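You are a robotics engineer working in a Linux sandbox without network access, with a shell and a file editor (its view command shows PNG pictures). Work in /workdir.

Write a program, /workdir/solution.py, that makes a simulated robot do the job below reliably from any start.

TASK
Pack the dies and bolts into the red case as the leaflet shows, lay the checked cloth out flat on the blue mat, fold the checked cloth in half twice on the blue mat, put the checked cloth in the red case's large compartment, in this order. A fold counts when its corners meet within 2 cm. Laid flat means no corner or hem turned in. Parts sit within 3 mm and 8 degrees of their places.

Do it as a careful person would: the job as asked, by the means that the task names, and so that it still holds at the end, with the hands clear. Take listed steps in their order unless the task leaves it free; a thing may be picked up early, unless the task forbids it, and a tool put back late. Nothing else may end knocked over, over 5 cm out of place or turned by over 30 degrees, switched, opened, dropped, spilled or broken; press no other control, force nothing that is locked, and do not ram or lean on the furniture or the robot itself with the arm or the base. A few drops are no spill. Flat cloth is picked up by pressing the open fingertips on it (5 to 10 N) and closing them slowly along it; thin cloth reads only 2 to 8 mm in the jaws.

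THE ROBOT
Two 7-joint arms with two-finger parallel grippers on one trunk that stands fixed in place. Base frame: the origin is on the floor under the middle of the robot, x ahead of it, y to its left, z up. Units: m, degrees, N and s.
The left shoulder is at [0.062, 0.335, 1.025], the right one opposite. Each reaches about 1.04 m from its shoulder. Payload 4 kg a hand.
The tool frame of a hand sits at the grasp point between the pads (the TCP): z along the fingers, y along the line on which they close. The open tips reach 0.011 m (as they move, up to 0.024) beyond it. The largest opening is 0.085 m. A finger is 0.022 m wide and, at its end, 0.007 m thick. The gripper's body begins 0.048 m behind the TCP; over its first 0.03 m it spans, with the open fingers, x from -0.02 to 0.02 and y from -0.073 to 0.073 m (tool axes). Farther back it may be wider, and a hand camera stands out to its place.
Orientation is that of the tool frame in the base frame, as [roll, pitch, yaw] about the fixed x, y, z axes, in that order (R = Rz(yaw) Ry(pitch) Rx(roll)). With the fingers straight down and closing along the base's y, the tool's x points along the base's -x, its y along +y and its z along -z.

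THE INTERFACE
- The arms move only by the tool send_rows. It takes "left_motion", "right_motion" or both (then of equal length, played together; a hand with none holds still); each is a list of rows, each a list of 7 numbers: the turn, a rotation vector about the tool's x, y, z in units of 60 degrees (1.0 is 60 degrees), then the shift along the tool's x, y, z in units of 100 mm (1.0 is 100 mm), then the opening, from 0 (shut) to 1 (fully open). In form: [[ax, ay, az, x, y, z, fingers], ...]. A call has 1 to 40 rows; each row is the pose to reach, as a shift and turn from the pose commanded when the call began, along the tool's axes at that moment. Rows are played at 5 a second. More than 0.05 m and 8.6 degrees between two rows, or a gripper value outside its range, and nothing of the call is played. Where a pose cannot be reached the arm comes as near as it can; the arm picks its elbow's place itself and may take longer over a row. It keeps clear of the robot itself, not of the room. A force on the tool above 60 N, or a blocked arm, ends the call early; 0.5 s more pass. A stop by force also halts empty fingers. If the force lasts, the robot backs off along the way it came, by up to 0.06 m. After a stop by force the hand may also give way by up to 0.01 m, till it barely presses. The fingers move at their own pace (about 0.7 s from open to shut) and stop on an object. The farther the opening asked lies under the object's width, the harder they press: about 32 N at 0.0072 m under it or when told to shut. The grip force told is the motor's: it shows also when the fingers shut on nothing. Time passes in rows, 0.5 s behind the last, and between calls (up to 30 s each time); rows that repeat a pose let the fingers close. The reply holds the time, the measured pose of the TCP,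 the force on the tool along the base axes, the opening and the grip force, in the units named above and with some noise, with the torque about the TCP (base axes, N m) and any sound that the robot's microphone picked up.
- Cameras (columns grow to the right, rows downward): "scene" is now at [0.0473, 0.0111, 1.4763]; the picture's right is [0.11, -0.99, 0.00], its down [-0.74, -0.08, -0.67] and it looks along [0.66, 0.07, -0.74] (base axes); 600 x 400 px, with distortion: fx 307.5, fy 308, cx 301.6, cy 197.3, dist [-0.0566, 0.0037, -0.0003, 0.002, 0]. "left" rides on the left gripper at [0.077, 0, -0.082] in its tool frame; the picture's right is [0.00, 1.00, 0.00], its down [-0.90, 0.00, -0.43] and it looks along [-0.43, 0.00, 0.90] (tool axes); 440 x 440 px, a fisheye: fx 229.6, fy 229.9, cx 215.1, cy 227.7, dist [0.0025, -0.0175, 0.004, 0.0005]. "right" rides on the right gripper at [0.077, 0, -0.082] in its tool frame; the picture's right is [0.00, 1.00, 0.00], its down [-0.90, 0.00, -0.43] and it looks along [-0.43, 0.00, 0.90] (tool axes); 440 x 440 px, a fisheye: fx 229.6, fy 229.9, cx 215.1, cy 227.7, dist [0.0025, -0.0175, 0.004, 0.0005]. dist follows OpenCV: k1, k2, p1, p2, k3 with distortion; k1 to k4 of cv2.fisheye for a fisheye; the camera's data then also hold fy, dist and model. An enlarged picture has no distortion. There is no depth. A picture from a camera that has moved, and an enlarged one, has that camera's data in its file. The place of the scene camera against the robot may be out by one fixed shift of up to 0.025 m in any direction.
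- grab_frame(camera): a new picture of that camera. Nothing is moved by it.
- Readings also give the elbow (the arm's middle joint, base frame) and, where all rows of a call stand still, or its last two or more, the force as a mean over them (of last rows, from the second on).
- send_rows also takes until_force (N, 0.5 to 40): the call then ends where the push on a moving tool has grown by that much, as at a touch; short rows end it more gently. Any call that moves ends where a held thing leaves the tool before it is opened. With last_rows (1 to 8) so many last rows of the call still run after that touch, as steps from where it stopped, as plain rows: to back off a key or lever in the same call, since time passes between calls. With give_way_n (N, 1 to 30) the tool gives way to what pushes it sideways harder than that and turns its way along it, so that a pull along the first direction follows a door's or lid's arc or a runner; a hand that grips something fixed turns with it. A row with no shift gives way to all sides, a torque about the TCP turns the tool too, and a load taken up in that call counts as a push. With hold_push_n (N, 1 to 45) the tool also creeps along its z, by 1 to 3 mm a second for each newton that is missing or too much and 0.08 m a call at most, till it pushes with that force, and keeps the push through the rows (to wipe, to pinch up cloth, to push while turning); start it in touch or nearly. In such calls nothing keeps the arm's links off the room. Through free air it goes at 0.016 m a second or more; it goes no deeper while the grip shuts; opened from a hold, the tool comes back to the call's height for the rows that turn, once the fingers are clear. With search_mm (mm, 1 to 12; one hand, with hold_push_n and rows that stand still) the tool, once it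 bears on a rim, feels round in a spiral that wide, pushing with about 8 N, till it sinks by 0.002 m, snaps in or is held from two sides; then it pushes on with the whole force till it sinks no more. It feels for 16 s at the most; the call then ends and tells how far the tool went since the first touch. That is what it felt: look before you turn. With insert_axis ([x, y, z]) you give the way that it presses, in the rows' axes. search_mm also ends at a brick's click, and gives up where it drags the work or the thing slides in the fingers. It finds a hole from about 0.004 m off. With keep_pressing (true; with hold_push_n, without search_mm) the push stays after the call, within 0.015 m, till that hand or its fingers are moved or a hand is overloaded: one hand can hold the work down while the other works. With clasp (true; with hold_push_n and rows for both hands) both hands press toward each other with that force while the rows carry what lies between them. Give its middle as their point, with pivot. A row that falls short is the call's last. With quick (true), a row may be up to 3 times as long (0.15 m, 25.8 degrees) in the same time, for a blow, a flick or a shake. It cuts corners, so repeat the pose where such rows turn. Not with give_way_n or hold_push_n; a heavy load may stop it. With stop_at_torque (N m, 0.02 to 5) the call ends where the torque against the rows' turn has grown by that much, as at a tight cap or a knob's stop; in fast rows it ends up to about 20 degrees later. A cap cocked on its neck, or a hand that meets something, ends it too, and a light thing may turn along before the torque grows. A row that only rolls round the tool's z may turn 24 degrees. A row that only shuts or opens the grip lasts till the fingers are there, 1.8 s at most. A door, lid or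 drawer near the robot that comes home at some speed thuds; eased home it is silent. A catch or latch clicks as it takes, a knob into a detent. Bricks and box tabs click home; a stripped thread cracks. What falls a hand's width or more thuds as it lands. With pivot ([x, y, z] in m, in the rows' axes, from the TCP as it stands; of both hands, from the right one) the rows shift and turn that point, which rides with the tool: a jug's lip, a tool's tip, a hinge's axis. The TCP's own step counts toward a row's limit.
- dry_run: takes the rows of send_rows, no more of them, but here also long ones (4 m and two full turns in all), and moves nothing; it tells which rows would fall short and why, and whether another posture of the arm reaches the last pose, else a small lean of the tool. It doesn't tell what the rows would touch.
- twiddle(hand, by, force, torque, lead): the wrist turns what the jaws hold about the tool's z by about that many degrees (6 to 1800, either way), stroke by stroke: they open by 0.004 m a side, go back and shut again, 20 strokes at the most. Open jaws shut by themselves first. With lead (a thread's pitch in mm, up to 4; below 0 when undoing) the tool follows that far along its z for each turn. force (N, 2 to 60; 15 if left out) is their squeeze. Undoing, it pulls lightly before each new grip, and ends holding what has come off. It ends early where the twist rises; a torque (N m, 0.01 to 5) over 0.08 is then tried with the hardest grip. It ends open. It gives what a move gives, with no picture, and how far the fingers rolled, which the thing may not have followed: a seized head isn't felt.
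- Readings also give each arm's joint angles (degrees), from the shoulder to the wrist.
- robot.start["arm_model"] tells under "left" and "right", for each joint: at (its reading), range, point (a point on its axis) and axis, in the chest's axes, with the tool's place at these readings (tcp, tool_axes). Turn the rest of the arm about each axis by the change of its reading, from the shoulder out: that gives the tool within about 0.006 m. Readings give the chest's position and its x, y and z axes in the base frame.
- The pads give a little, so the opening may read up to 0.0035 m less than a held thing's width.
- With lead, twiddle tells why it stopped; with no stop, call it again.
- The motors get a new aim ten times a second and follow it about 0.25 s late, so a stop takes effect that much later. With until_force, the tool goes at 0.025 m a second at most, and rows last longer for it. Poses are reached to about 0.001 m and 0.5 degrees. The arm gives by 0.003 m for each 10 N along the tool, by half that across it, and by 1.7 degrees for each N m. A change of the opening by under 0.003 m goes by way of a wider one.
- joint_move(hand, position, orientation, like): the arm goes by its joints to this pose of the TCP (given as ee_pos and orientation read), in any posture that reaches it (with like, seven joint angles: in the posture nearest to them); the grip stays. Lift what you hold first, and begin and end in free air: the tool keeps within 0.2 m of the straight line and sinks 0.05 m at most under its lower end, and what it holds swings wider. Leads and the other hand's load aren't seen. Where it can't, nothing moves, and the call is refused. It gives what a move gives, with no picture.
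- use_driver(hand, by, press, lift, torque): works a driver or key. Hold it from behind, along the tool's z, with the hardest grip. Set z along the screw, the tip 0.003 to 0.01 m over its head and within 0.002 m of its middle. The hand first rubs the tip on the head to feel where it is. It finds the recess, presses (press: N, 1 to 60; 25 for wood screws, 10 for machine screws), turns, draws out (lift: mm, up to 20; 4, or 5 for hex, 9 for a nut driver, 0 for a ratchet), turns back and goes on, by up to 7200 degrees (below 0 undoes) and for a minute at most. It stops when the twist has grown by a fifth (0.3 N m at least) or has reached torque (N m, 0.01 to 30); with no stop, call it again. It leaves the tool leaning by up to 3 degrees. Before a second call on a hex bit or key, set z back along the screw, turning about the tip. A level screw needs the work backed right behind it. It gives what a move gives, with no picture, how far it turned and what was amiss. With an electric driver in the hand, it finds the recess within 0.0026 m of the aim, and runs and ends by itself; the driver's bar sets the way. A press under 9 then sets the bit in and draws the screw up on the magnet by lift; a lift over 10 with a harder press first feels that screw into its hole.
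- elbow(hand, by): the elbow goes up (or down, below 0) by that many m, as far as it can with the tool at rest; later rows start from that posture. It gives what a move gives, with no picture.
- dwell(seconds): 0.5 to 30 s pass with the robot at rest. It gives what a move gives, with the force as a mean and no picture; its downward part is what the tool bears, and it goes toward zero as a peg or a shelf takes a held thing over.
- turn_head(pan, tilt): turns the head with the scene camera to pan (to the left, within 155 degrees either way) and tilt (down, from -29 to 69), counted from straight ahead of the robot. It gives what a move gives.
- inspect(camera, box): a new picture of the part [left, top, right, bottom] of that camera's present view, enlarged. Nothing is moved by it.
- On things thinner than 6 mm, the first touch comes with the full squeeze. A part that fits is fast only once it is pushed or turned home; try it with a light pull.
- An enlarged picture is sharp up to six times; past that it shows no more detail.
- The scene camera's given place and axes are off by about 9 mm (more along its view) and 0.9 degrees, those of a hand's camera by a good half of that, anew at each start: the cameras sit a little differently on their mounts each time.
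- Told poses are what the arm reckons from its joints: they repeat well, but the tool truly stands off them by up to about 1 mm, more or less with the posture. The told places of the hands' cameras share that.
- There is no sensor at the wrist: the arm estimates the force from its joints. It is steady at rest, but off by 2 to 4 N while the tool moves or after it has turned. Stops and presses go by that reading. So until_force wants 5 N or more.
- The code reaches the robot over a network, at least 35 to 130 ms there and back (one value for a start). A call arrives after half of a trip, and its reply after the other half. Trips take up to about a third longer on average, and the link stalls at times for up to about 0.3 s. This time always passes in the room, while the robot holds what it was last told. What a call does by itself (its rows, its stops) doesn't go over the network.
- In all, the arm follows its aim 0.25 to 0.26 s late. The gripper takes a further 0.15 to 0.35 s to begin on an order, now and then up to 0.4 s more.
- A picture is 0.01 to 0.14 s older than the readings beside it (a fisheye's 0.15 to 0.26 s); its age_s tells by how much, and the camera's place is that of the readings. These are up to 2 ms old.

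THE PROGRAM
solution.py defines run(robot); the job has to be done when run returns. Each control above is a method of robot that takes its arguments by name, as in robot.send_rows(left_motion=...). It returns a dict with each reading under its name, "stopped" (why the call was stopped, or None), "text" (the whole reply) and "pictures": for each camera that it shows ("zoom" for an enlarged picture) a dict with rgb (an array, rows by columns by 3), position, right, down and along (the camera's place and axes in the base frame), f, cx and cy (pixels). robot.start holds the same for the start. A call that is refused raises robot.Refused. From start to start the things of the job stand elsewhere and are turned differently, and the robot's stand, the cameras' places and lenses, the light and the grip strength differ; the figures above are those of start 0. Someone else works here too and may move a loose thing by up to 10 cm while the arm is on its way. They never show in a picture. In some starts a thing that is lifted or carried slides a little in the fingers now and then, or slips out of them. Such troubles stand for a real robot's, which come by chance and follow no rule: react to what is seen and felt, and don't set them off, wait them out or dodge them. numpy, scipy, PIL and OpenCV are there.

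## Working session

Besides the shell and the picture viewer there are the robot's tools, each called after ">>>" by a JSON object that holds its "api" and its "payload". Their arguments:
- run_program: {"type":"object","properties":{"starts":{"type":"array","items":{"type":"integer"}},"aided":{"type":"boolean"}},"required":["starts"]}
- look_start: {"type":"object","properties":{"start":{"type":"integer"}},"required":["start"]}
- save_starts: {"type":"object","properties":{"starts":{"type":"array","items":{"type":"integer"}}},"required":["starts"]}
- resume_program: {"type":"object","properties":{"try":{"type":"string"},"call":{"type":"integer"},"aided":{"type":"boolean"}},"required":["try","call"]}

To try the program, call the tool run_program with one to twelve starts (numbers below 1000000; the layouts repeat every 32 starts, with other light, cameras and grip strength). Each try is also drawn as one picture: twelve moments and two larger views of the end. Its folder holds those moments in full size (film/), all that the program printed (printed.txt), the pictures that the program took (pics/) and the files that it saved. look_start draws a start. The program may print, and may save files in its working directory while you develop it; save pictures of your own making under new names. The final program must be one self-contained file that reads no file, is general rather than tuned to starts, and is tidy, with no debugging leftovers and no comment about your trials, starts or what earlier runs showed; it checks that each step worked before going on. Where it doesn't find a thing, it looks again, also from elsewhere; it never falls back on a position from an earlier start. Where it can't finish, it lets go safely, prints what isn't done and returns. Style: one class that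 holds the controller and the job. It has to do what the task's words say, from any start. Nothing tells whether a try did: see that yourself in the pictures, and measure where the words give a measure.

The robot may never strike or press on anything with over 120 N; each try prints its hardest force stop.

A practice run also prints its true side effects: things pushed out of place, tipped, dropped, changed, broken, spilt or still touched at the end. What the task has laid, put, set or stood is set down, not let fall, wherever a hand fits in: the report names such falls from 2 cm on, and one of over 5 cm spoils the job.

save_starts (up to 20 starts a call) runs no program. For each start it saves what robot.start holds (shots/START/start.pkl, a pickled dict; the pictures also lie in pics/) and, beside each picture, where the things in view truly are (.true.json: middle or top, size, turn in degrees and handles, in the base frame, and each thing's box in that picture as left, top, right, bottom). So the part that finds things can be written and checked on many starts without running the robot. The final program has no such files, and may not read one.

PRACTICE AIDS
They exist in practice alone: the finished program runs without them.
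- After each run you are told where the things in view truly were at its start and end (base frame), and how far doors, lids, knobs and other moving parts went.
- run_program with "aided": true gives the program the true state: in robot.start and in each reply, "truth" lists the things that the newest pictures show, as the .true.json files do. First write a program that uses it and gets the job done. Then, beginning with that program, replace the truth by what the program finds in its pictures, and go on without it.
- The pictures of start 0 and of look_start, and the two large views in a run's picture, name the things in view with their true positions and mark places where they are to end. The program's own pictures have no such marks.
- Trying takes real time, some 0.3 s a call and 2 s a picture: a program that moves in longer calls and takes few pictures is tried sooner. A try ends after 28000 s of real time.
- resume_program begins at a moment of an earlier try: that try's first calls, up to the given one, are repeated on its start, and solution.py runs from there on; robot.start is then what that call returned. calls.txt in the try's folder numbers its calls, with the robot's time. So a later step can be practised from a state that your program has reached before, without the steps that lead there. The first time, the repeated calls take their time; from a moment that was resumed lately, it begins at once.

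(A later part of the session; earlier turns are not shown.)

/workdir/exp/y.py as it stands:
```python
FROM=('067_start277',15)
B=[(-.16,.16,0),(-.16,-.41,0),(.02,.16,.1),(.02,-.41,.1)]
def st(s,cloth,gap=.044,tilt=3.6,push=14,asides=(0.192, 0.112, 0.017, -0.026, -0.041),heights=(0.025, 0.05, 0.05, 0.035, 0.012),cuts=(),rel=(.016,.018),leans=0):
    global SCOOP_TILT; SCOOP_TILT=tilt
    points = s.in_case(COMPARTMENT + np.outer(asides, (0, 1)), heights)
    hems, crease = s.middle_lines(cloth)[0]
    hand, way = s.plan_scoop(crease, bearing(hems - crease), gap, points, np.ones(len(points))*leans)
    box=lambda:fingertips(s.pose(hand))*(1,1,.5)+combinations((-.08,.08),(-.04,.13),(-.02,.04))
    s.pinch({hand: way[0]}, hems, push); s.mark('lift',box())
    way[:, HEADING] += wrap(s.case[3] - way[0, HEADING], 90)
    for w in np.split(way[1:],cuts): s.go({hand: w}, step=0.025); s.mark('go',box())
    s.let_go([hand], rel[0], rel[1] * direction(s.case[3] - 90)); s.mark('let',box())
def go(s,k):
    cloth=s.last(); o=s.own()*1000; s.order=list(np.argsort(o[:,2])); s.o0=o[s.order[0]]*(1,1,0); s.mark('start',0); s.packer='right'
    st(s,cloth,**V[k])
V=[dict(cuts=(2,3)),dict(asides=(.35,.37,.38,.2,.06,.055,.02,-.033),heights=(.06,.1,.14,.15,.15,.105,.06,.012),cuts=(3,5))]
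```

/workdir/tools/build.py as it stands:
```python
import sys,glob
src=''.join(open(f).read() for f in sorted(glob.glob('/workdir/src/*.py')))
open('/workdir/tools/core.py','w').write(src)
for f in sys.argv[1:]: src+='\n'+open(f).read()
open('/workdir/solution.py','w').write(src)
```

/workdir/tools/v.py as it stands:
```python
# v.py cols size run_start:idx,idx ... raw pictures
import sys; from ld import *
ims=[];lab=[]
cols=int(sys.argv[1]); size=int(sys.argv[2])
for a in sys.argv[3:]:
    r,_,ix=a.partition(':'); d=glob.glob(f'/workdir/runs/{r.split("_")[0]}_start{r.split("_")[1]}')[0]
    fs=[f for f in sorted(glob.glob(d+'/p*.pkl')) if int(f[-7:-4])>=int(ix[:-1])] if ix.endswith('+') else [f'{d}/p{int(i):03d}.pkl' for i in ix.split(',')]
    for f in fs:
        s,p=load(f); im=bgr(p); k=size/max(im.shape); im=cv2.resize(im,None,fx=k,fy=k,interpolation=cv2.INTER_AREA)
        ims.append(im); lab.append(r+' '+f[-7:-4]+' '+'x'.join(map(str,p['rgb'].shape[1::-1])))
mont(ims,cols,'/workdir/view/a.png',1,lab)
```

```bash
cd /workdir && sed -i 's/box=lambda:fingertips(s.pose(hand))\*(1,1,.5)+combinations((-.08,.08),(-.04,.13),(-.02,.04))/box=lambda:(fingertips(s.pose(hand))*(1,1,.5)+combinations((-.08,.08),(-.04,.13),(-.02,.04))).tolist()/' exp/y.py && echo 0 > K && python3 tools/build.py exp/dev.py exp/g4.py exp/y.py && sed -n 251,516p src/40_cloth.py
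```

```text
        shares = np.interp(range(11), (4, 9), (0, 1))
        ways = {hand: [changed(self.pose(hand), at_height(shift * late, 0), gap=share * gap)
                       for late, share in itertools.pairwise(shares)] for hand, shift in zip(HANDS, shifts)}
        swept = [self.sweep(hand, self.joints(hand)[None], way)[0] for hand, way in ways.items()]
        if self.arms_clearance(*swept)[-1, 0] < 0.012:
            return False
        self.move(ways, hold_push_n=5)
        self.move({hand: [changed(self.pose(hand), UP * 0.04)] for hand in HANDS})
        return True

    def plan_carry(self, poses, stations, turns=0.0, leans=None):
        """Ways on which hands take the cloth through stations (a point for each hand), and a cost.

        At each station the hands are turned from the given poses, and may be given a lean: a level
        vector that tells which way the fingers slant, and how far."""
        ways, worst = {hand: [] for hand in poses}, 0.0
        for index, (station, turn) in enumerate(zip(stations, np.broadcast_to(turns, len(stations)))):
            choices = {}
            for (hand, pose), point in zip(poses.items(), station):
                heading = self.outward(hand, pose) + self.winding(hand, pose) + turn
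                pitch = min(pose[PITCH], 24) if leans is None else leans[index] @ direction(heading)
                choices[hand] = self.hold_choices(hand, point, heading, pitch)
            chosen, cost = self.pair_up(choices)
            if chosen is None:
                return None, np.inf
            worst = max(worst, cost)
            for hand, pose in chosen.items():
                ways[hand].append(pose)
        return ways, worst

    def carry(self, poses, stations, turns=0.0, leans=None, step=0.028):
        """Takes the cloth, pinched in the given poses, through stations; True if it stays held."""
        ways, _ = self.plan_carry(poses, stations, turns, leans)
        if ways is None:
            raise RuntimeError("the arms cannot carry the cloth that way")
        self.note("CARRY", *[np.array(way)[:, 3:6].round().astype(int).tolist() for way in ways.values()])
        self.go(ways, step=step)
        return all(self.has_hold(hand) for hand in poses)

    def abreast(self, middles, across, span):
        """Stations for both hands on either side of the middles, the left one toward `across`."""
        half = at_height(direction(across) * span / 2, 0)
        return np.stack([middles + half, middles - half], axis=1)

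    def hoist(self, poses, over, goal, turn, span, lean=None):
        """Lifts the cloth in both hands over a spot, and turns it on the way to a goal."""
        left, right = (fingertips(pose) for pose in poses.values())
        shares = np.linspace(0, 1, int(abs(turn) / 25) + 2)
        middles = np.linspace(at_height(over, goal[Z]), goal, len(shares))
        stations = self.abreast(middles, bearing(left - right) + shares * turn, span)
        return self.carry(poses, stations, shares * turn, None if lean is None else [lean] * len(shares))

    def trailing(self, end, heading, hang, drag):
        """Points through which a hanging cloth is laid down, drawn straight on the way.

        Its lower edge comes down on a shallow slope, so that it trails and does not tuck under."""
        profile = [(hang + drag + 0.04, hang + 0.04), (hang + drag + 0.035, hang + 0.012),
                   (hang + drag - 0.035, hang - 0.018), (drag, 0.025), (0, 0.007)]
        return np.array([at_height(end - back * direction(heading), z) for back, z in profile])

    def over_edge(self, end, hang):
        """Points through which a hanging cloth is drawn up over the table's front edge and laid
        down.  The edge strokes its lower hem straight."""
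        profile = [(self.front_edge - 0.04, hang + 0.04), (self.front_edge - 0.04, hang / 2),
                   (self.front_edge + 0.06, hang / 4 + 0.01), (end[X] - 0.03, 0.025), (end[X], end[Z])]
        return np.array([(x, end[Y], z) for x, z in profile])

    def strain(self, stations):
        """A cost for how far out, and how far across each other, stations take the arms."""
        shoulders = np.array([self.shoulder(hand)[:2] for hand in HANDS])
        points = np.array(stations)[..., :2]
        crossed = np.abs(wrap(bearing(points[:, 0] - points[:, 1]) - bearing(shoulders[0] - shoulders[1])))
        out = np.maximum(length(points - shoulders).max(0) - 0.7, 0)
        if crossed.max() > 110 or out.max() > 0.26:
            return np.inf
        return 1000 * (out ** 2).sum() + 2 * max(crossed.max() - 45, 0)

    # ------------------------------------------------------------------ spreading the cloth

    def trail_out(self, spot, end=None, heading=None):
        """Lifts the cloth by one spot and trails it out, across the mat unless told otherwise.
        A corner comes last."""
        poses = self.handiest({hand: self.spot_choices(hand, spot, 0.04) for hand in HANDS})
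        hand, = poses
        if end is None:
            heading = 180 + 45 * np.sign(self.shoulder(hand)[Y])
            end = 0.13 * direction(heading)
        if self.pinch(poses):
            points = at_height(0.9 * spot, 0.25), *self.trailing(end, heading, 0.28, 0.06)
            self.carry(poses, [[point] for point in points],
                       wrap(self.outward(hand, np.zeros(2)) - poses[hand][HEADING]), step=0.035)
        self.let_go([hand])

    def hem_ends(self, cloth, tip):
        """The far ends of the two nearly straight stretches of outline that meet at a tip."""
        start = np.argmin(length(cloth.outline - tip.point))
        for sense in (1, -1):
            run = np.roll(cloth.outline, -start, axis=0)[::sense][4:230]
            bend = np.abs(wrap(bearing(run[10:] - run[:-10]) - bearing(run[10:] - tip.point)))
            yield run[np.argmax(np.append(bend, 99) > 30)]

    def pairs_to_lift(self, cloth):
        """Pairs of points to lift the cloth by, with the odds that they lie on one hem."""
        pairs = []
        for first, second in itertools.combinations(cloth.tips, 2):
            chord = second.point - first.point
            slants = wrap(np.array([first.inward - bearing(chord), bearing(-chord) - second.inward]))
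            askew = min(np.abs(wrap(slants - side)).max() for side in (45, -45))
            odds = (0.1, 0.3, 1.0)[first.corner + second.corner] * np.interp(askew, (15, 45), (1, 0.5))
            odds *= np.interp(length(chord), (0.07, 0.1, 0.25, 0.275, 0.3), (0, 0.8, 1, 1, 0.05))
            pairs.append((odds, np.array([first.point, second.point])))
        for tip in cloth.tips:
            for end in self.hem_ends(cloth, tip) if tip.corner else ():
                odds = np.interp(length(end - tip.point), (0.09, 0.12, 0.2), (0, 0.45, 0.7))
                pairs.append((odds, np.array([tip.point, end])))
        for points in self.lifted_by[-1:]:
            pairs = [(odds * (0.3 if odds < 0.8 and length(pair[:, None] - points).min(1).max() < 0.06
                              else 1), pair) for odds, pair in pairs]
        return sorted((pair for pair in pairs if pair[0] > 0.12), key=lambda pair: -pair[0])

    def plan_spread(self, cloth, points, gap):
        """How to lift the cloth by two points, the left hand's first, and which way to lay it.

        It is laid toward the side that the held hem faces, or that hem would end turned over."""
        chord = bearing(points[0] - points[1])
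        facing = np.sign((points.mean(0) - cloth.outline.mean(0)) @ direction(chord + 90))
        options = []
        for across in (0, 90, 180):
            heading = across + 90 * facing
            end = CLOTH_PLACE - (0.015 * (across != 90), 0) + 0.125 * direction(heading)
            middles = (self.trailing(end, heading, 0.24, 0.035) if heading
                       else self.over_edge(at_height(end, 0.007), 0.24))
            cost = self.strain(self.abreast(middles, across, 0.22)) + 0.3 * abs(wrap(across - chord))
            backhand = (heading != 0) * (250 if cloth.area > 0.6 * CLOTH_SIDE ** 2 else 50)
            options.append((cost + backhand + self.strain([points]), across, middles))
        cost, across, middles = min(options, key=lambda option: option[0])
        if np.isinf(cost):
            return cost, None, across, middles
        poses, awkward = self.pair_up({
            hand: self.tip_choices(hand, cloth, point, chord + 90, gap, wrap(across - chord))
            for hand, point in zip(HANDS, points)}, gap + 0.005)
        if poses and length(fingertips(poses["left"]) - fingertips(poses["right"])) < 0.09:
            cost = np.inf
        return cost + awkward, poses, across, middles

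    def span(self):
        return length(fingertips(self.pose("left")) - fingertips(self.pose("right")))

    def draw_taut(self, across):
        """Moves the hands apart till the cloth pulls, or as far as one hem could reach."""
        outward = at_height(direction(across), 0) * max(CLOTH_SIDE - self.span(), 0.002) / 2
        self.move({hand: [changed(self.pose(hand), sign * outward)]
                   for hand, sign in zip(HANDS, (1, -1))}, 0.004, until_force=5)

    def spread_once(self, cloth, gap):
        """Lifts the cloth in both hands and lays it down again; False if a pinch missed."""
        plans = [(odds, *self.plan_spread(cloth, points, gap))
                 for odds, pair in self.pairs_to_lift(cloth)[:5] for points in (pair, pair[::-1])]
        plans = [plan for plan in plans if np.isfinite(plan[1])]
        if not plans:
            self.trail_out(self.spot_by_edge(cloth))
            return True
        odds, cost, poses, across, middles = max(plans, key=lambda plan: plan[0] - plan[1] / 600)
        self.note("PAIR", odds, cost, across, [fingertips(p)[:2] for p in poses.values()], [p[3:5] for p in poses.values()])
        caught = self.pinch(poses, np.mean([fingertips(pose)[:2] for pose in poses.values()], axis=0))
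        if caught:
            left, right = (fingertips(self.pose(hand)) for hand in HANDS)
            turn = wrap(across - bearing(left - right))
            lean = 30 * unit(middles[-1, :2] - middles[0, :2])
            over = at_height(middles[[0, -1]].mean(0), 0.28)
            if self.hoist(poses, over, (over + middles[0]) / 2, turn, min(self.span() - 0.005, 0.22), lean):
                self.draw_taut(across)
            self.note("SPAN", self.span(), [self.width(h) for h in HANDS])
            stations = self.abreast(middles, across, self.span() - 0.008)
            undo = self.span() > 0.165
            if undo:
                stations[-2] = at_height(stations[-1], 0.024)
                stations[-1] = self.abreast(at_height(middles[-1:], 0.004), across, self.span() - 0.032)[0]
                stations[-2:, :, :2] -= 0.012 * unit(lean)
            held = self.carry(poses, stations, turn, np.outer((1, 1, 1, 0.55, 0.45), lean))
            self.lifted_by.append(stations[-1, :, :2])
            shifts = np.outer((1, -1), direction(across)) * (0.019 + gap / 2) + 0.012 * unit(lean)
            if undo and held and self.undo_pinches(shifts, gap):
                self.note("UNDO")
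                return True
        self.let_go(HANDS)
        return caught

    def spot_by_edge(self, cloth):
        """Some spot of the cloth, near its outline, that has room for both fingertips."""
        ground = level_grid((0, 0), MAP_HALF, MAP_STEP)
        spots = ground[np.abs(cloth.depth - min(0.026, cloth.depth.max())) < 0.002]
        return spots[self.chance.integers(len(spots))]

    def smooth(self, cloth, hem, way):
        """Draws the cloth across the mat by the ends of a hem: wrinkles sink, and what is tucked
        under rolls out behind."""
        middle, plans = cloth.outline.mean(0), []
        reaching = at_height(way, 0) * (way[X] > 0.01)
        for ends in (hem, hem[::-1]):
            spots = ends + 0.026 * unit(middle - ends)
            poses, cost = self.pair_up({hand: self.spot_choices(hand, spot + reaching[:2], 0.002)
                                        for hand, spot in zip(HANDS, spots)}, 0.045)
            plans.append((cost, poses, spots))
        cost, poses, spots = min(plans, key=lambda plan: plan[0])
        self.note("SMOOTH", cost, way)
        if poses:
            self.stroke({hand: changed(pose, -reaching) for hand, pose in poses.items()},
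                        way + 0.007 * unit(spots - spots.mean(0)), 0.03 * unit(spots - middle))
        return poses is not None

    def sharp_corners(self, cloth):
        """Which of the four corners show as the cloth's own, not turned in."""
        return np.array([any(tip.corner and length(tip.point - corner) < 0.015 for tip in cloth.tips)
                         for corner in self.four_corners(cloth)])

    def smoothings(self, cloth):
        """The hems by which the cloth may be drawn, and their ways; the most promising first.

        A corner that is turned in is never pressed on: that would set the kink."""
        corners, sharp = self.four_corners(cloth), self.sharp_corners(cloth)
        flaws, homeward = self.flaws(cloth, (1, 1)), CLOTH_PLACE - corners.mean(0)
        options = []
        for ends in ([0, 1], [1, 2], [2, 3], [3, 0]):
            along = unit(np.subtract(*corners[ends]))
            ahead = turned(along, 90)
            room = CLOTH_ROOM @ ahead ** 2 - ((corners[ends] - CLOTH_PLACE) @ ahead.round()).max()
            way = np.clip(room, 0.015, 0.08) * (ahead + along * np.clip(homeward @ along / 0.05, -0.3, 0.3))
            if sharp[ends].all():
                options.append((length(flaws @ ahead) * length(way) ** 0.3, corners[ends], way))
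        return [option[1:] for option in sorted(options, key=lambda option: -option[0])]

    def iron(self, corner, outward, layers):
        """Glides the fingers out over a corner that stands up, and presses it down."""
        spot, headings = corner - 0.012 * direction(outward), outward + np.arange(0, 360, 45)
        poses = self.handiest({hand: self.touch_choices(hand, spot, headings, 0, 0.006, range(-12, 55, 6))
                               for hand in HANDS})
        self.stroke({hand: changed(pose, UP * LAYER * (layers - 1)) for hand, pose in poses.items()},
                    [0.001 * direction(outward)], [0.045 * direction(outward)])

    def wipe_out(self, cloth):
        """Holds the cloth down with one hand while the other wipes out over the corner that is
        turned in most; False where the arms have no room for that."""
        box = cv2.boxPoints(cv2.minAreaRect(cloth.outline.astype(np.float32)))
        lacks = length(box[:, None] - cloth.outline).min(1)
        outward = unit(box[lacks.argmax()] - box.mean(0))
        shifts = np.outer((2 * min(lacks.max(), 0.04) + 0.008, 0), outward)
        middles = box[lacks.argmax()] - np.outer((0.008, 0.22), outward) - shifts / 2
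        plans = [(*self.pair_up({hand: self.spot_choices(hand, spot, 0.002)
                                 for hand, spot in zip(HANDS, middles[::order])}, 0.06), shifts[::order])
                 for order in (1, -1)]
        poses, _, shifts = min(plans, key=lambda plan: plan[1])
        self.note("WIPE", _, lacks.max())
        if poses:
            self.stroke({hand: changed(poses[hand], at_height(-shift / 2, 0))
                         for hand, shift in zip(HANDS, shifts)}, shifts, np.zeros((2, 2)))
        return poses is not None

    def spread_cloth(self):
        """Lays the cloth out flat on the mat and returns it as seen.

        A curl at a corner's very tip is put up with once it has outlasted several tries."""
        gap, areas, nearly, wipes = PINCH_GAP, [], 0, 0
        for _ in range(50):
            cloth = self.look_at_cloth()
            if cloth is None or cloth.area < 0.014:
```

>>> {"api": "resume_program", "payload": {"try": "067_start277", "call": 110, "aided": true}}

```text
start 277: the program ran to its end; ended at 334 s after 12 calls; force stops 0; side effects: none; picture: runs/070_start277/film.png
truly, at the start (base frame, m): small socket die middle [0.63, 0.111, 0.753], turned 96.0 degrees; small spigot die middle [0.51, 0.394, 0.751], turned 59.0 degrees; medium socket die middle [0.571, 0.432, 0.752], turned 113.0 degrees; medium spigot die middle [0.588, 0.328, 0.752], turned 51.0 degrees; large socket die middle [0.524, 0.322, 0.753], turned 66.0 degrees; large spigot die middle [0.665, 0.203, 0.755], turned 86.0 degrees; die bolt middle [0.579, 0.379, 0.761], turned 116.0 degrees; die bolt middle [0.639, 0.277, 0.761], turned 170.0 degrees; checked cloth middle [0.798, 0.32, 0.755], its own corners [[0.785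, 0.407, 0.746], [0.848, 0.381, 0.741], [0.723, 0.222, 0.743], [0.742, 0.371, 0.741]], 27% lying open; blue mat top [0.697, 0.06, 0.742], turned -90.0 degrees; red case's large compartment top [0.629, -0.245, 0.744], turned -90.0 degrees
truly, at the end (base frame, m): small socket die middle [0.656, 0.408, 0.753], turned 95.0 degrees; small spigot die middle [0.51, 0.394, 0.751], turned 59.0 degrees; medium socket die middle [0.571, 0.432, 0.752], turned 113.0 degrees; medium spigot die middle [0.588, 0.328, 0.752], turned 51.0 degrees; large socket die middle [0.524, 0.322, 0.753], turned 66.0 degrees; large spigot die middle [0.656, 0.337, 0.756], turned 86.0 degrees; die bolt middle [0.579, 0.379, 0.761], turned 116.0 degrees; die bolt middle [0.639, 0.277, 0.761], turned 170.0 degrees; checked cloth middle [0.625, -0.267, 0.749], its own corners [[0.563, -0.203, 0.745], [0.562, -0.21, 0.751], [0.556, -0.216, 0.754], [0.561, -0.23, 0.764]], 26% lying open; blue mat top [0.697, 0.06, 0.742], turned -90.0 degrees; red case's large compartment top [0.629, -0.245, 0.744], turned -90.0 degrees; red die case middle [0.692, -0.245, 0.752], turned -90.0 degrees
[0 312s 0r] X start 0,0,3 0,-3,7 -2,3,11 -1,-15,22 []
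[4 325s 90r] X lift -4,-3,3 -5,-8,6 -8,-2,11 -6,-14,20 [3.3]
[6 328s 116r] X go -10,-256,3 -12,-264,6 -17,-266,9 -14,-274,18 [3.3]
[8 330s 132r] X go -12,-352,8 -13,-361,13 -18,-367,14 -13,-376,24 [3.3]
[10 331s 146r] X go -15,-391,5 -15,-399,10 -21,-405,14 -14,-416,26 [3.3]
[12 334s 162r] X let -7,-397,5 -8,-404,11 -14,-410,14 -9,-424,24 [19.1]
```

>>> {"api": "resume_program", "payload": {"try": "067_start277", "call": 110, "aided": true}}

```text
start 277: the program ran to its end; ended at 335 s after 12 calls; force stops 0; side effects: none; picture: runs/071_start277/film.png
truly, at the start (base frame, m): small socket die middle [0.63, 0.111, 0.753], turned 96.0 degrees; small spigot die middle [0.51, 0.394, 0.751], turned 59.0 degrees; medium socket die middle [0.571, 0.432, 0.752], turned 113.0 degrees; medium spigot die middle [0.588, 0.328, 0.752], turned 51.0 degrees; large socket die middle [0.524, 0.322, 0.753], turned 66.0 degrees; large spigot die middle [0.665, 0.203, 0.755], turned 86.0 degrees; die bolt middle [0.579, 0.379, 0.761], turned 116.0 degrees; die bolt middle [0.639, 0.277, 0.761], turned 170.0 degrees; checked cloth middle [0.798, 0.32, 0.755], its own corners [[0.785, 0.407, 0.746], [0.848, 0.381, 0.741], [0.723, 0.222, 0.743], [0.742, 0.371, 0.741]], 27% lying open; blue mat top [0.697, 0.06, 0.742], turned -90.0 degrees; red case's large compartment top [0.629, -0.245, 0.744], turned -90.0 degrees
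truly, at the end (base frame, m): small socket die middle [0.656, 0.408, 0.753], turned 95.0 degrees; small spigot die middle [0.51, 0.394, 0.751], turned 59.0 degrees; medium socket die middle [0.571, 0.432, 0.752], turned 113.0 degrees; medium spigot die middle [0.588, 0.328, 0.752], turned 51.0 degrees; large socket die middle [0.524, 0.322, 0.753], turned 66.0 degrees; large spigot die middle [0.656, 0.337, 0.756], turned 86.0 degrees; die bolt middle [0.579, 0.379, 0.761], turned 116.0 degrees; die bolt middle [0.639, 0.277, 0.761], turned 170.0 degrees; checked cloth middle [0.639, -0.26, 0.754], its own corners [[0.65, -0.239, 0.745], [0.601, -0.191, 0.75], [0.587, -0.189, 0.749], [0.575, -0.204, 0.756]], 25% lying open; blue mat top [0.697, 0.06, 0.742], turned -90.0 degrees; red case's large compartment top [0.629, -0.245, 0.744], turned -90.0 degrees; red die case middle [0.692, -0.245, 0.752], turned -90.0 degrees
[0 312s 0r] X start 0,0,3 0,-3,7 -2,3,11 -1,-15,22 []
[4 324s 74r] X lift -3,-3,3 -4,-4,6 -6,2,11 -5,-10,20 [3.3]
[6 326s 90r] X go 13,-89,30 21,-61,34 15,-60,33 4,-42,61 [3.3]
[8 329s 116r] X go 26,-402,32 36,-371,41 28,-369,38 15,-358,64 [3.3]
[10 332s 138r] X go 82,-426,5 35,-376,5 22,-370,8 9,-384,16 [3.3]
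[12 334s 155r] X let 80,-433,5 31,-385,10 17,-383,9 5,-398,16 [19.1]
```

```bash
cd /workdir/tools && python3 v.py 3 500 070_277:4,6,8,10,12 && ls ../runs/070_start277/film | head -20
```

```text
00_312s.png
01_312s.png
02_312s.png
03_328s.png
04_328s.png
05_328s.png
06_328s.png
07_328s.png
08_328s.png
09_334s.png
10_334s.png
11_334s.png
```

View /workdir/view/a.png

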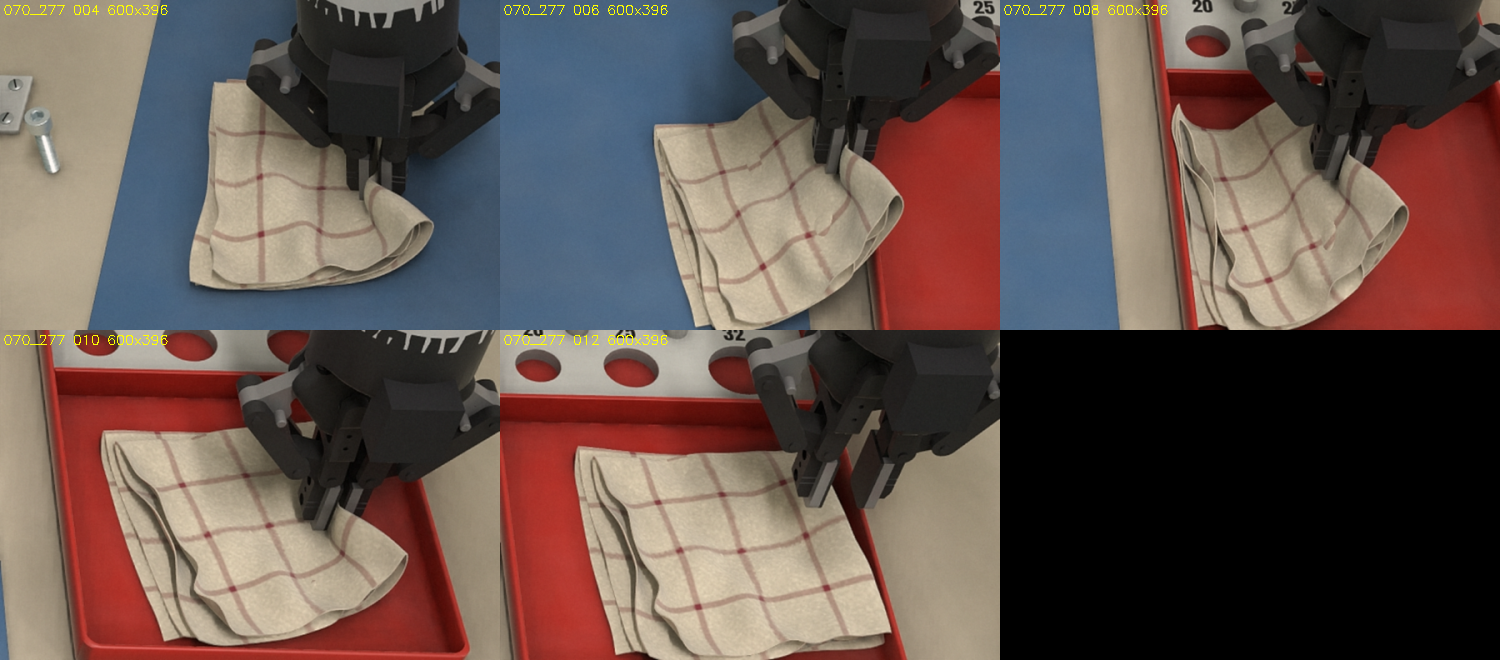

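```bash
cd /workdir && python3 - <<'E'
s=open('exp/y.py').read()
i=s.index('V=[')
s=s[:i]+"V=[dict(asides=(0.16, 0.115, 0.017, -0.026, -0.041),heights=(.014,.04,.04,.03,.012),cuts=(1,3),leans=np.array((-25,-30,-30,-20,-10)))]\n"
open('exp/y.py','w').write(s)
E
echo 0 > K && python3 tools/build.py exp/dev.py exp/g4.py exp/y.py; cd tools; python3 cg.py 065 | cut -c1-220 | tail -40
```

```text
      @340 4,-9,10 -3,-25,11 0,-12,11 =25/25 R F
494 394 [13,5,8,3],[14,5,4,3] F92 (2,-10 z5,15) (0,-4 z12,14) 
      @435 -1,-1,5 -15,16,6 -15,0,14 =22/22 off[-22,14],[-15,15] 
      @440 -12,10,6 -1,-2,8 -6,-11,12 =21/22 off[-15,2],[-11,10] 
      @445 -10,10,6 -1,-2,8 6,-12,12 =27/27 off[-8,1],[-9,10] 
      @458 -2,-13,11 -9,-2,12 -1,-26,16 =26/27 R T
496 310 [15,4,7,4],[3,3,6,3] F2 (3,-7 z3,4) (-2,-6 z3,8) 
      @341 -1,-3,4 28,9,8 8,-4,11 =31/31 off[0,2],[1,-2] 
      @346 -1,-3,4 8,-8,9 27,8,10 =30/30 off[-2,-3],[0,-2] 
      @359 -2,-12,6 11,-20,16 16,-7,19 =22/25 R T
496 424 [6,5,11,7],[3,4,10,4] F94 (0,-4 z5,6) (1,4 z3,3) 
      @459 -3,-2,4 -24,-94,13 -9,-30,25 =97/97 
      @472 -4,-3,8 -9,-88,11 0,-40,24 =88/88 R F
496 584 [4,5,5,12],[3,3,3,3] F88 (5,-12 z11,12) (-4,4 z3,4)
498 414 [4,5,4,4],[3,6,3,3] F0 (0,3 z3,6) (0,6 z4,5) P 
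498 509 [4,3,4,8],[3,3,5,8] F89 (3,-5 z3,7) (2,-2 z3,6) 
      @546 2,-4,7 -5,-11,11 -2,3,16 =14/15 off[-8,-5],[-5,6]
499 363 [9,4,4,5],[8,4,3,3] F1 (1,3 z3,6) (3,8 z3,4) 
      @394 1,4,5 0,-7,10 6,-3,14 =11/12 off[-2,-6],[2,-0] 
      @407 -1,-19,10 0,0,10 5,-14,18 =19/19 R T
504 310 [1,18,1,1],[3,19,3,4] F0 (3,-9 z4,19) (-1,-1 z3,4) 
      @329 0,1,6 -1,-5,6 -8,3,12 =10/12 off[-8,8],[-9,5] 
      @334 1,0,8 -2,-5,8 -6,-4,13 =8/11 off[-6,2],[-7,-0] 
      @339 2,0,8 -1,-5,9 -5,-9,14 =11/14 off[-7,-4],[-6,-6] 
      @352 1,-4,11 4,-3,12 -6,-17,15 =18/20 R T
504 414 [4,13,1,2],[3,13,4,3] F90 (2,-9 z3,4) (2,-4 z3,13) 
      @440 35,11,3 -1,-4,3 -2,4,20 =39/41 off[-6,12],[-6,8] 
      @445 -1,-5,4 37,9,9 4,-8,23 =40/40 off[-3,1],[-1,-2] 
      @463 2,12,6 27,-2,17 1,-20,30 =32/40 R F
504 536 [10,-99,42,3],[12,12,3,4] F2 (2,-5 z5,18) (2,7 z5,5) 
      @555 1,-14,5 3,-12,5 -11,-16,7 =19/19 off[-14,-5],[2,7] 
      @560 -3,-14,5 -5,-14,5 -6,-17,6 =18/18 off[-1,1],[9,9] 
      @573 2,-9,9 5,4,11 -1,-13,11 =18/18 R T
510 330 [3,3,4,15],[3,3,3,3] F89 (-3,4 z9,12) (-3,2 z8,8) P 
510 393 [3,5,13,7],[3,3,11,3] F91 (-1,-2 z7,8) (-3,3 z8,8) P 
510 474 [4,5,5,18],[3,3,4,3] F99 (-7,8 z12,14) (-7,1 z6,6) 
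      @510 0,-12,5 -4,3,11 -8,-6,17 =15/17 off[-5,5],[-4,2] 
      @515 0,-12,6 -1,-1,13 -4,-12,18 =12/18 off[-2,-3],[5,5] 
      @528 -4,2,10 -2,1,16 -9,-20,18 =22/24 R T
510 575 [2,6,4,3],[3,3,3,3] F2 (4,-13 z7,8) (-2,3 z3,3)
```

>>> {"api": "resume_program", "payload": {"try": "067_start277", "call": 110, "aided": true}}

```text
start 277: the program ran to its end; ended at 334 s after 12 calls; force stops 0; side effects: none; picture: runs/072_start277/film.png
truly, at the start (base frame, m): small socket die middle [0.63, 0.111, 0.753], turned 96.0 degrees; small spigot die middle [0.51, 0.394, 0.751], turned 59.0 degrees; medium socket die middle [0.571, 0.432, 0.752], turned 113.0 degrees; medium spigot die middle [0.588, 0.328, 0.752], turned 51.0 degrees; large socket die middle [0.524, 0.322, 0.753], turned 66.0 degrees; large spigot die middle [0.665, 0.203, 0.755], turned 86.0 degrees; die bolt middle [0.579, 0.379, 0.761], turned 116.0 degrees; die bolt middle [0.639, 0.277, 0.761], turned 170.0 degrees; checked cloth middle [0.798, 0.32, 0.755], its own corners [[0.785, 0.407, 0.746], [0.848, 0.381, 0.741], [0.723, 0.222, 0.743], [0.742, 0.371, 0.741]], 27% lying open; blue mat top [0.697, 0.06, 0.742], turned -90.0 degrees; red case's large compartment top [0.629, -0.245, 0.744], turned -90.0 degrees
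truly, at the end (base frame, m): small socket die middle [0.656, 0.408, 0.753], turned 95.0 degrees; small spigot die middle [0.51, 0.394, 0.751], turned 59.0 degrees; medium socket die middle [0.571, 0.432, 0.752], turned 113.0 degrees; medium spigot die middle [0.588, 0.328, 0.752], turned 51.0 degrees; large socket die middle [0.524, 0.322, 0.753], turned 66.0 degrees; large spigot die middle [0.656, 0.337, 0.756], turned 86.0 degrees; die bolt middle [0.579, 0.379, 0.761], turned 116.0 degrees; die bolt middle [0.639, 0.277, 0.761], turned 170.0 degrees; checked cloth middle [0.625, -0.267, 0.749], its own corners [[0.564, -0.203, 0.745], [0.562, -0.208, 0.751], [0.558, -0.211, 0.755], [0.563, -0.229, 0.765]], 25% lying open; blue mat top [0.697, 0.06, 0.742], turned -90.0 degrees; red case's large compartment top [0.629, -0.245, 0.744], turned -90.0 degrees; red die case middle [0.692, -0.245, 0.752], turned -90.0 degrees
[0 312s 0r] X start 0,0,3 0,-3,7 -2,3,11 -1,-15,22 []
[4 325s 70r] X lift -3,-3,3 -5,-8,6 -8,-3,11 -6,-16,21 [3.3]
[6 328s 94r] X go -10,-193,3 -12,-199,7 -16,-200,13 -13,-215,22 [2.9]
[8 330s 111r] X go -12,-350,8 -13,-356,13 -18,-359,16 -13,-371,25 [2.9]
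[10 331s 124r] X go -11,-392,5 -12,-397,10 -17,-400,15 -12,-413,25 [2.9]
[12 334s 139r] X let -6,-397,5 -8,-402,11 -12,-405,15 -7,-423,25 [18.7]
```

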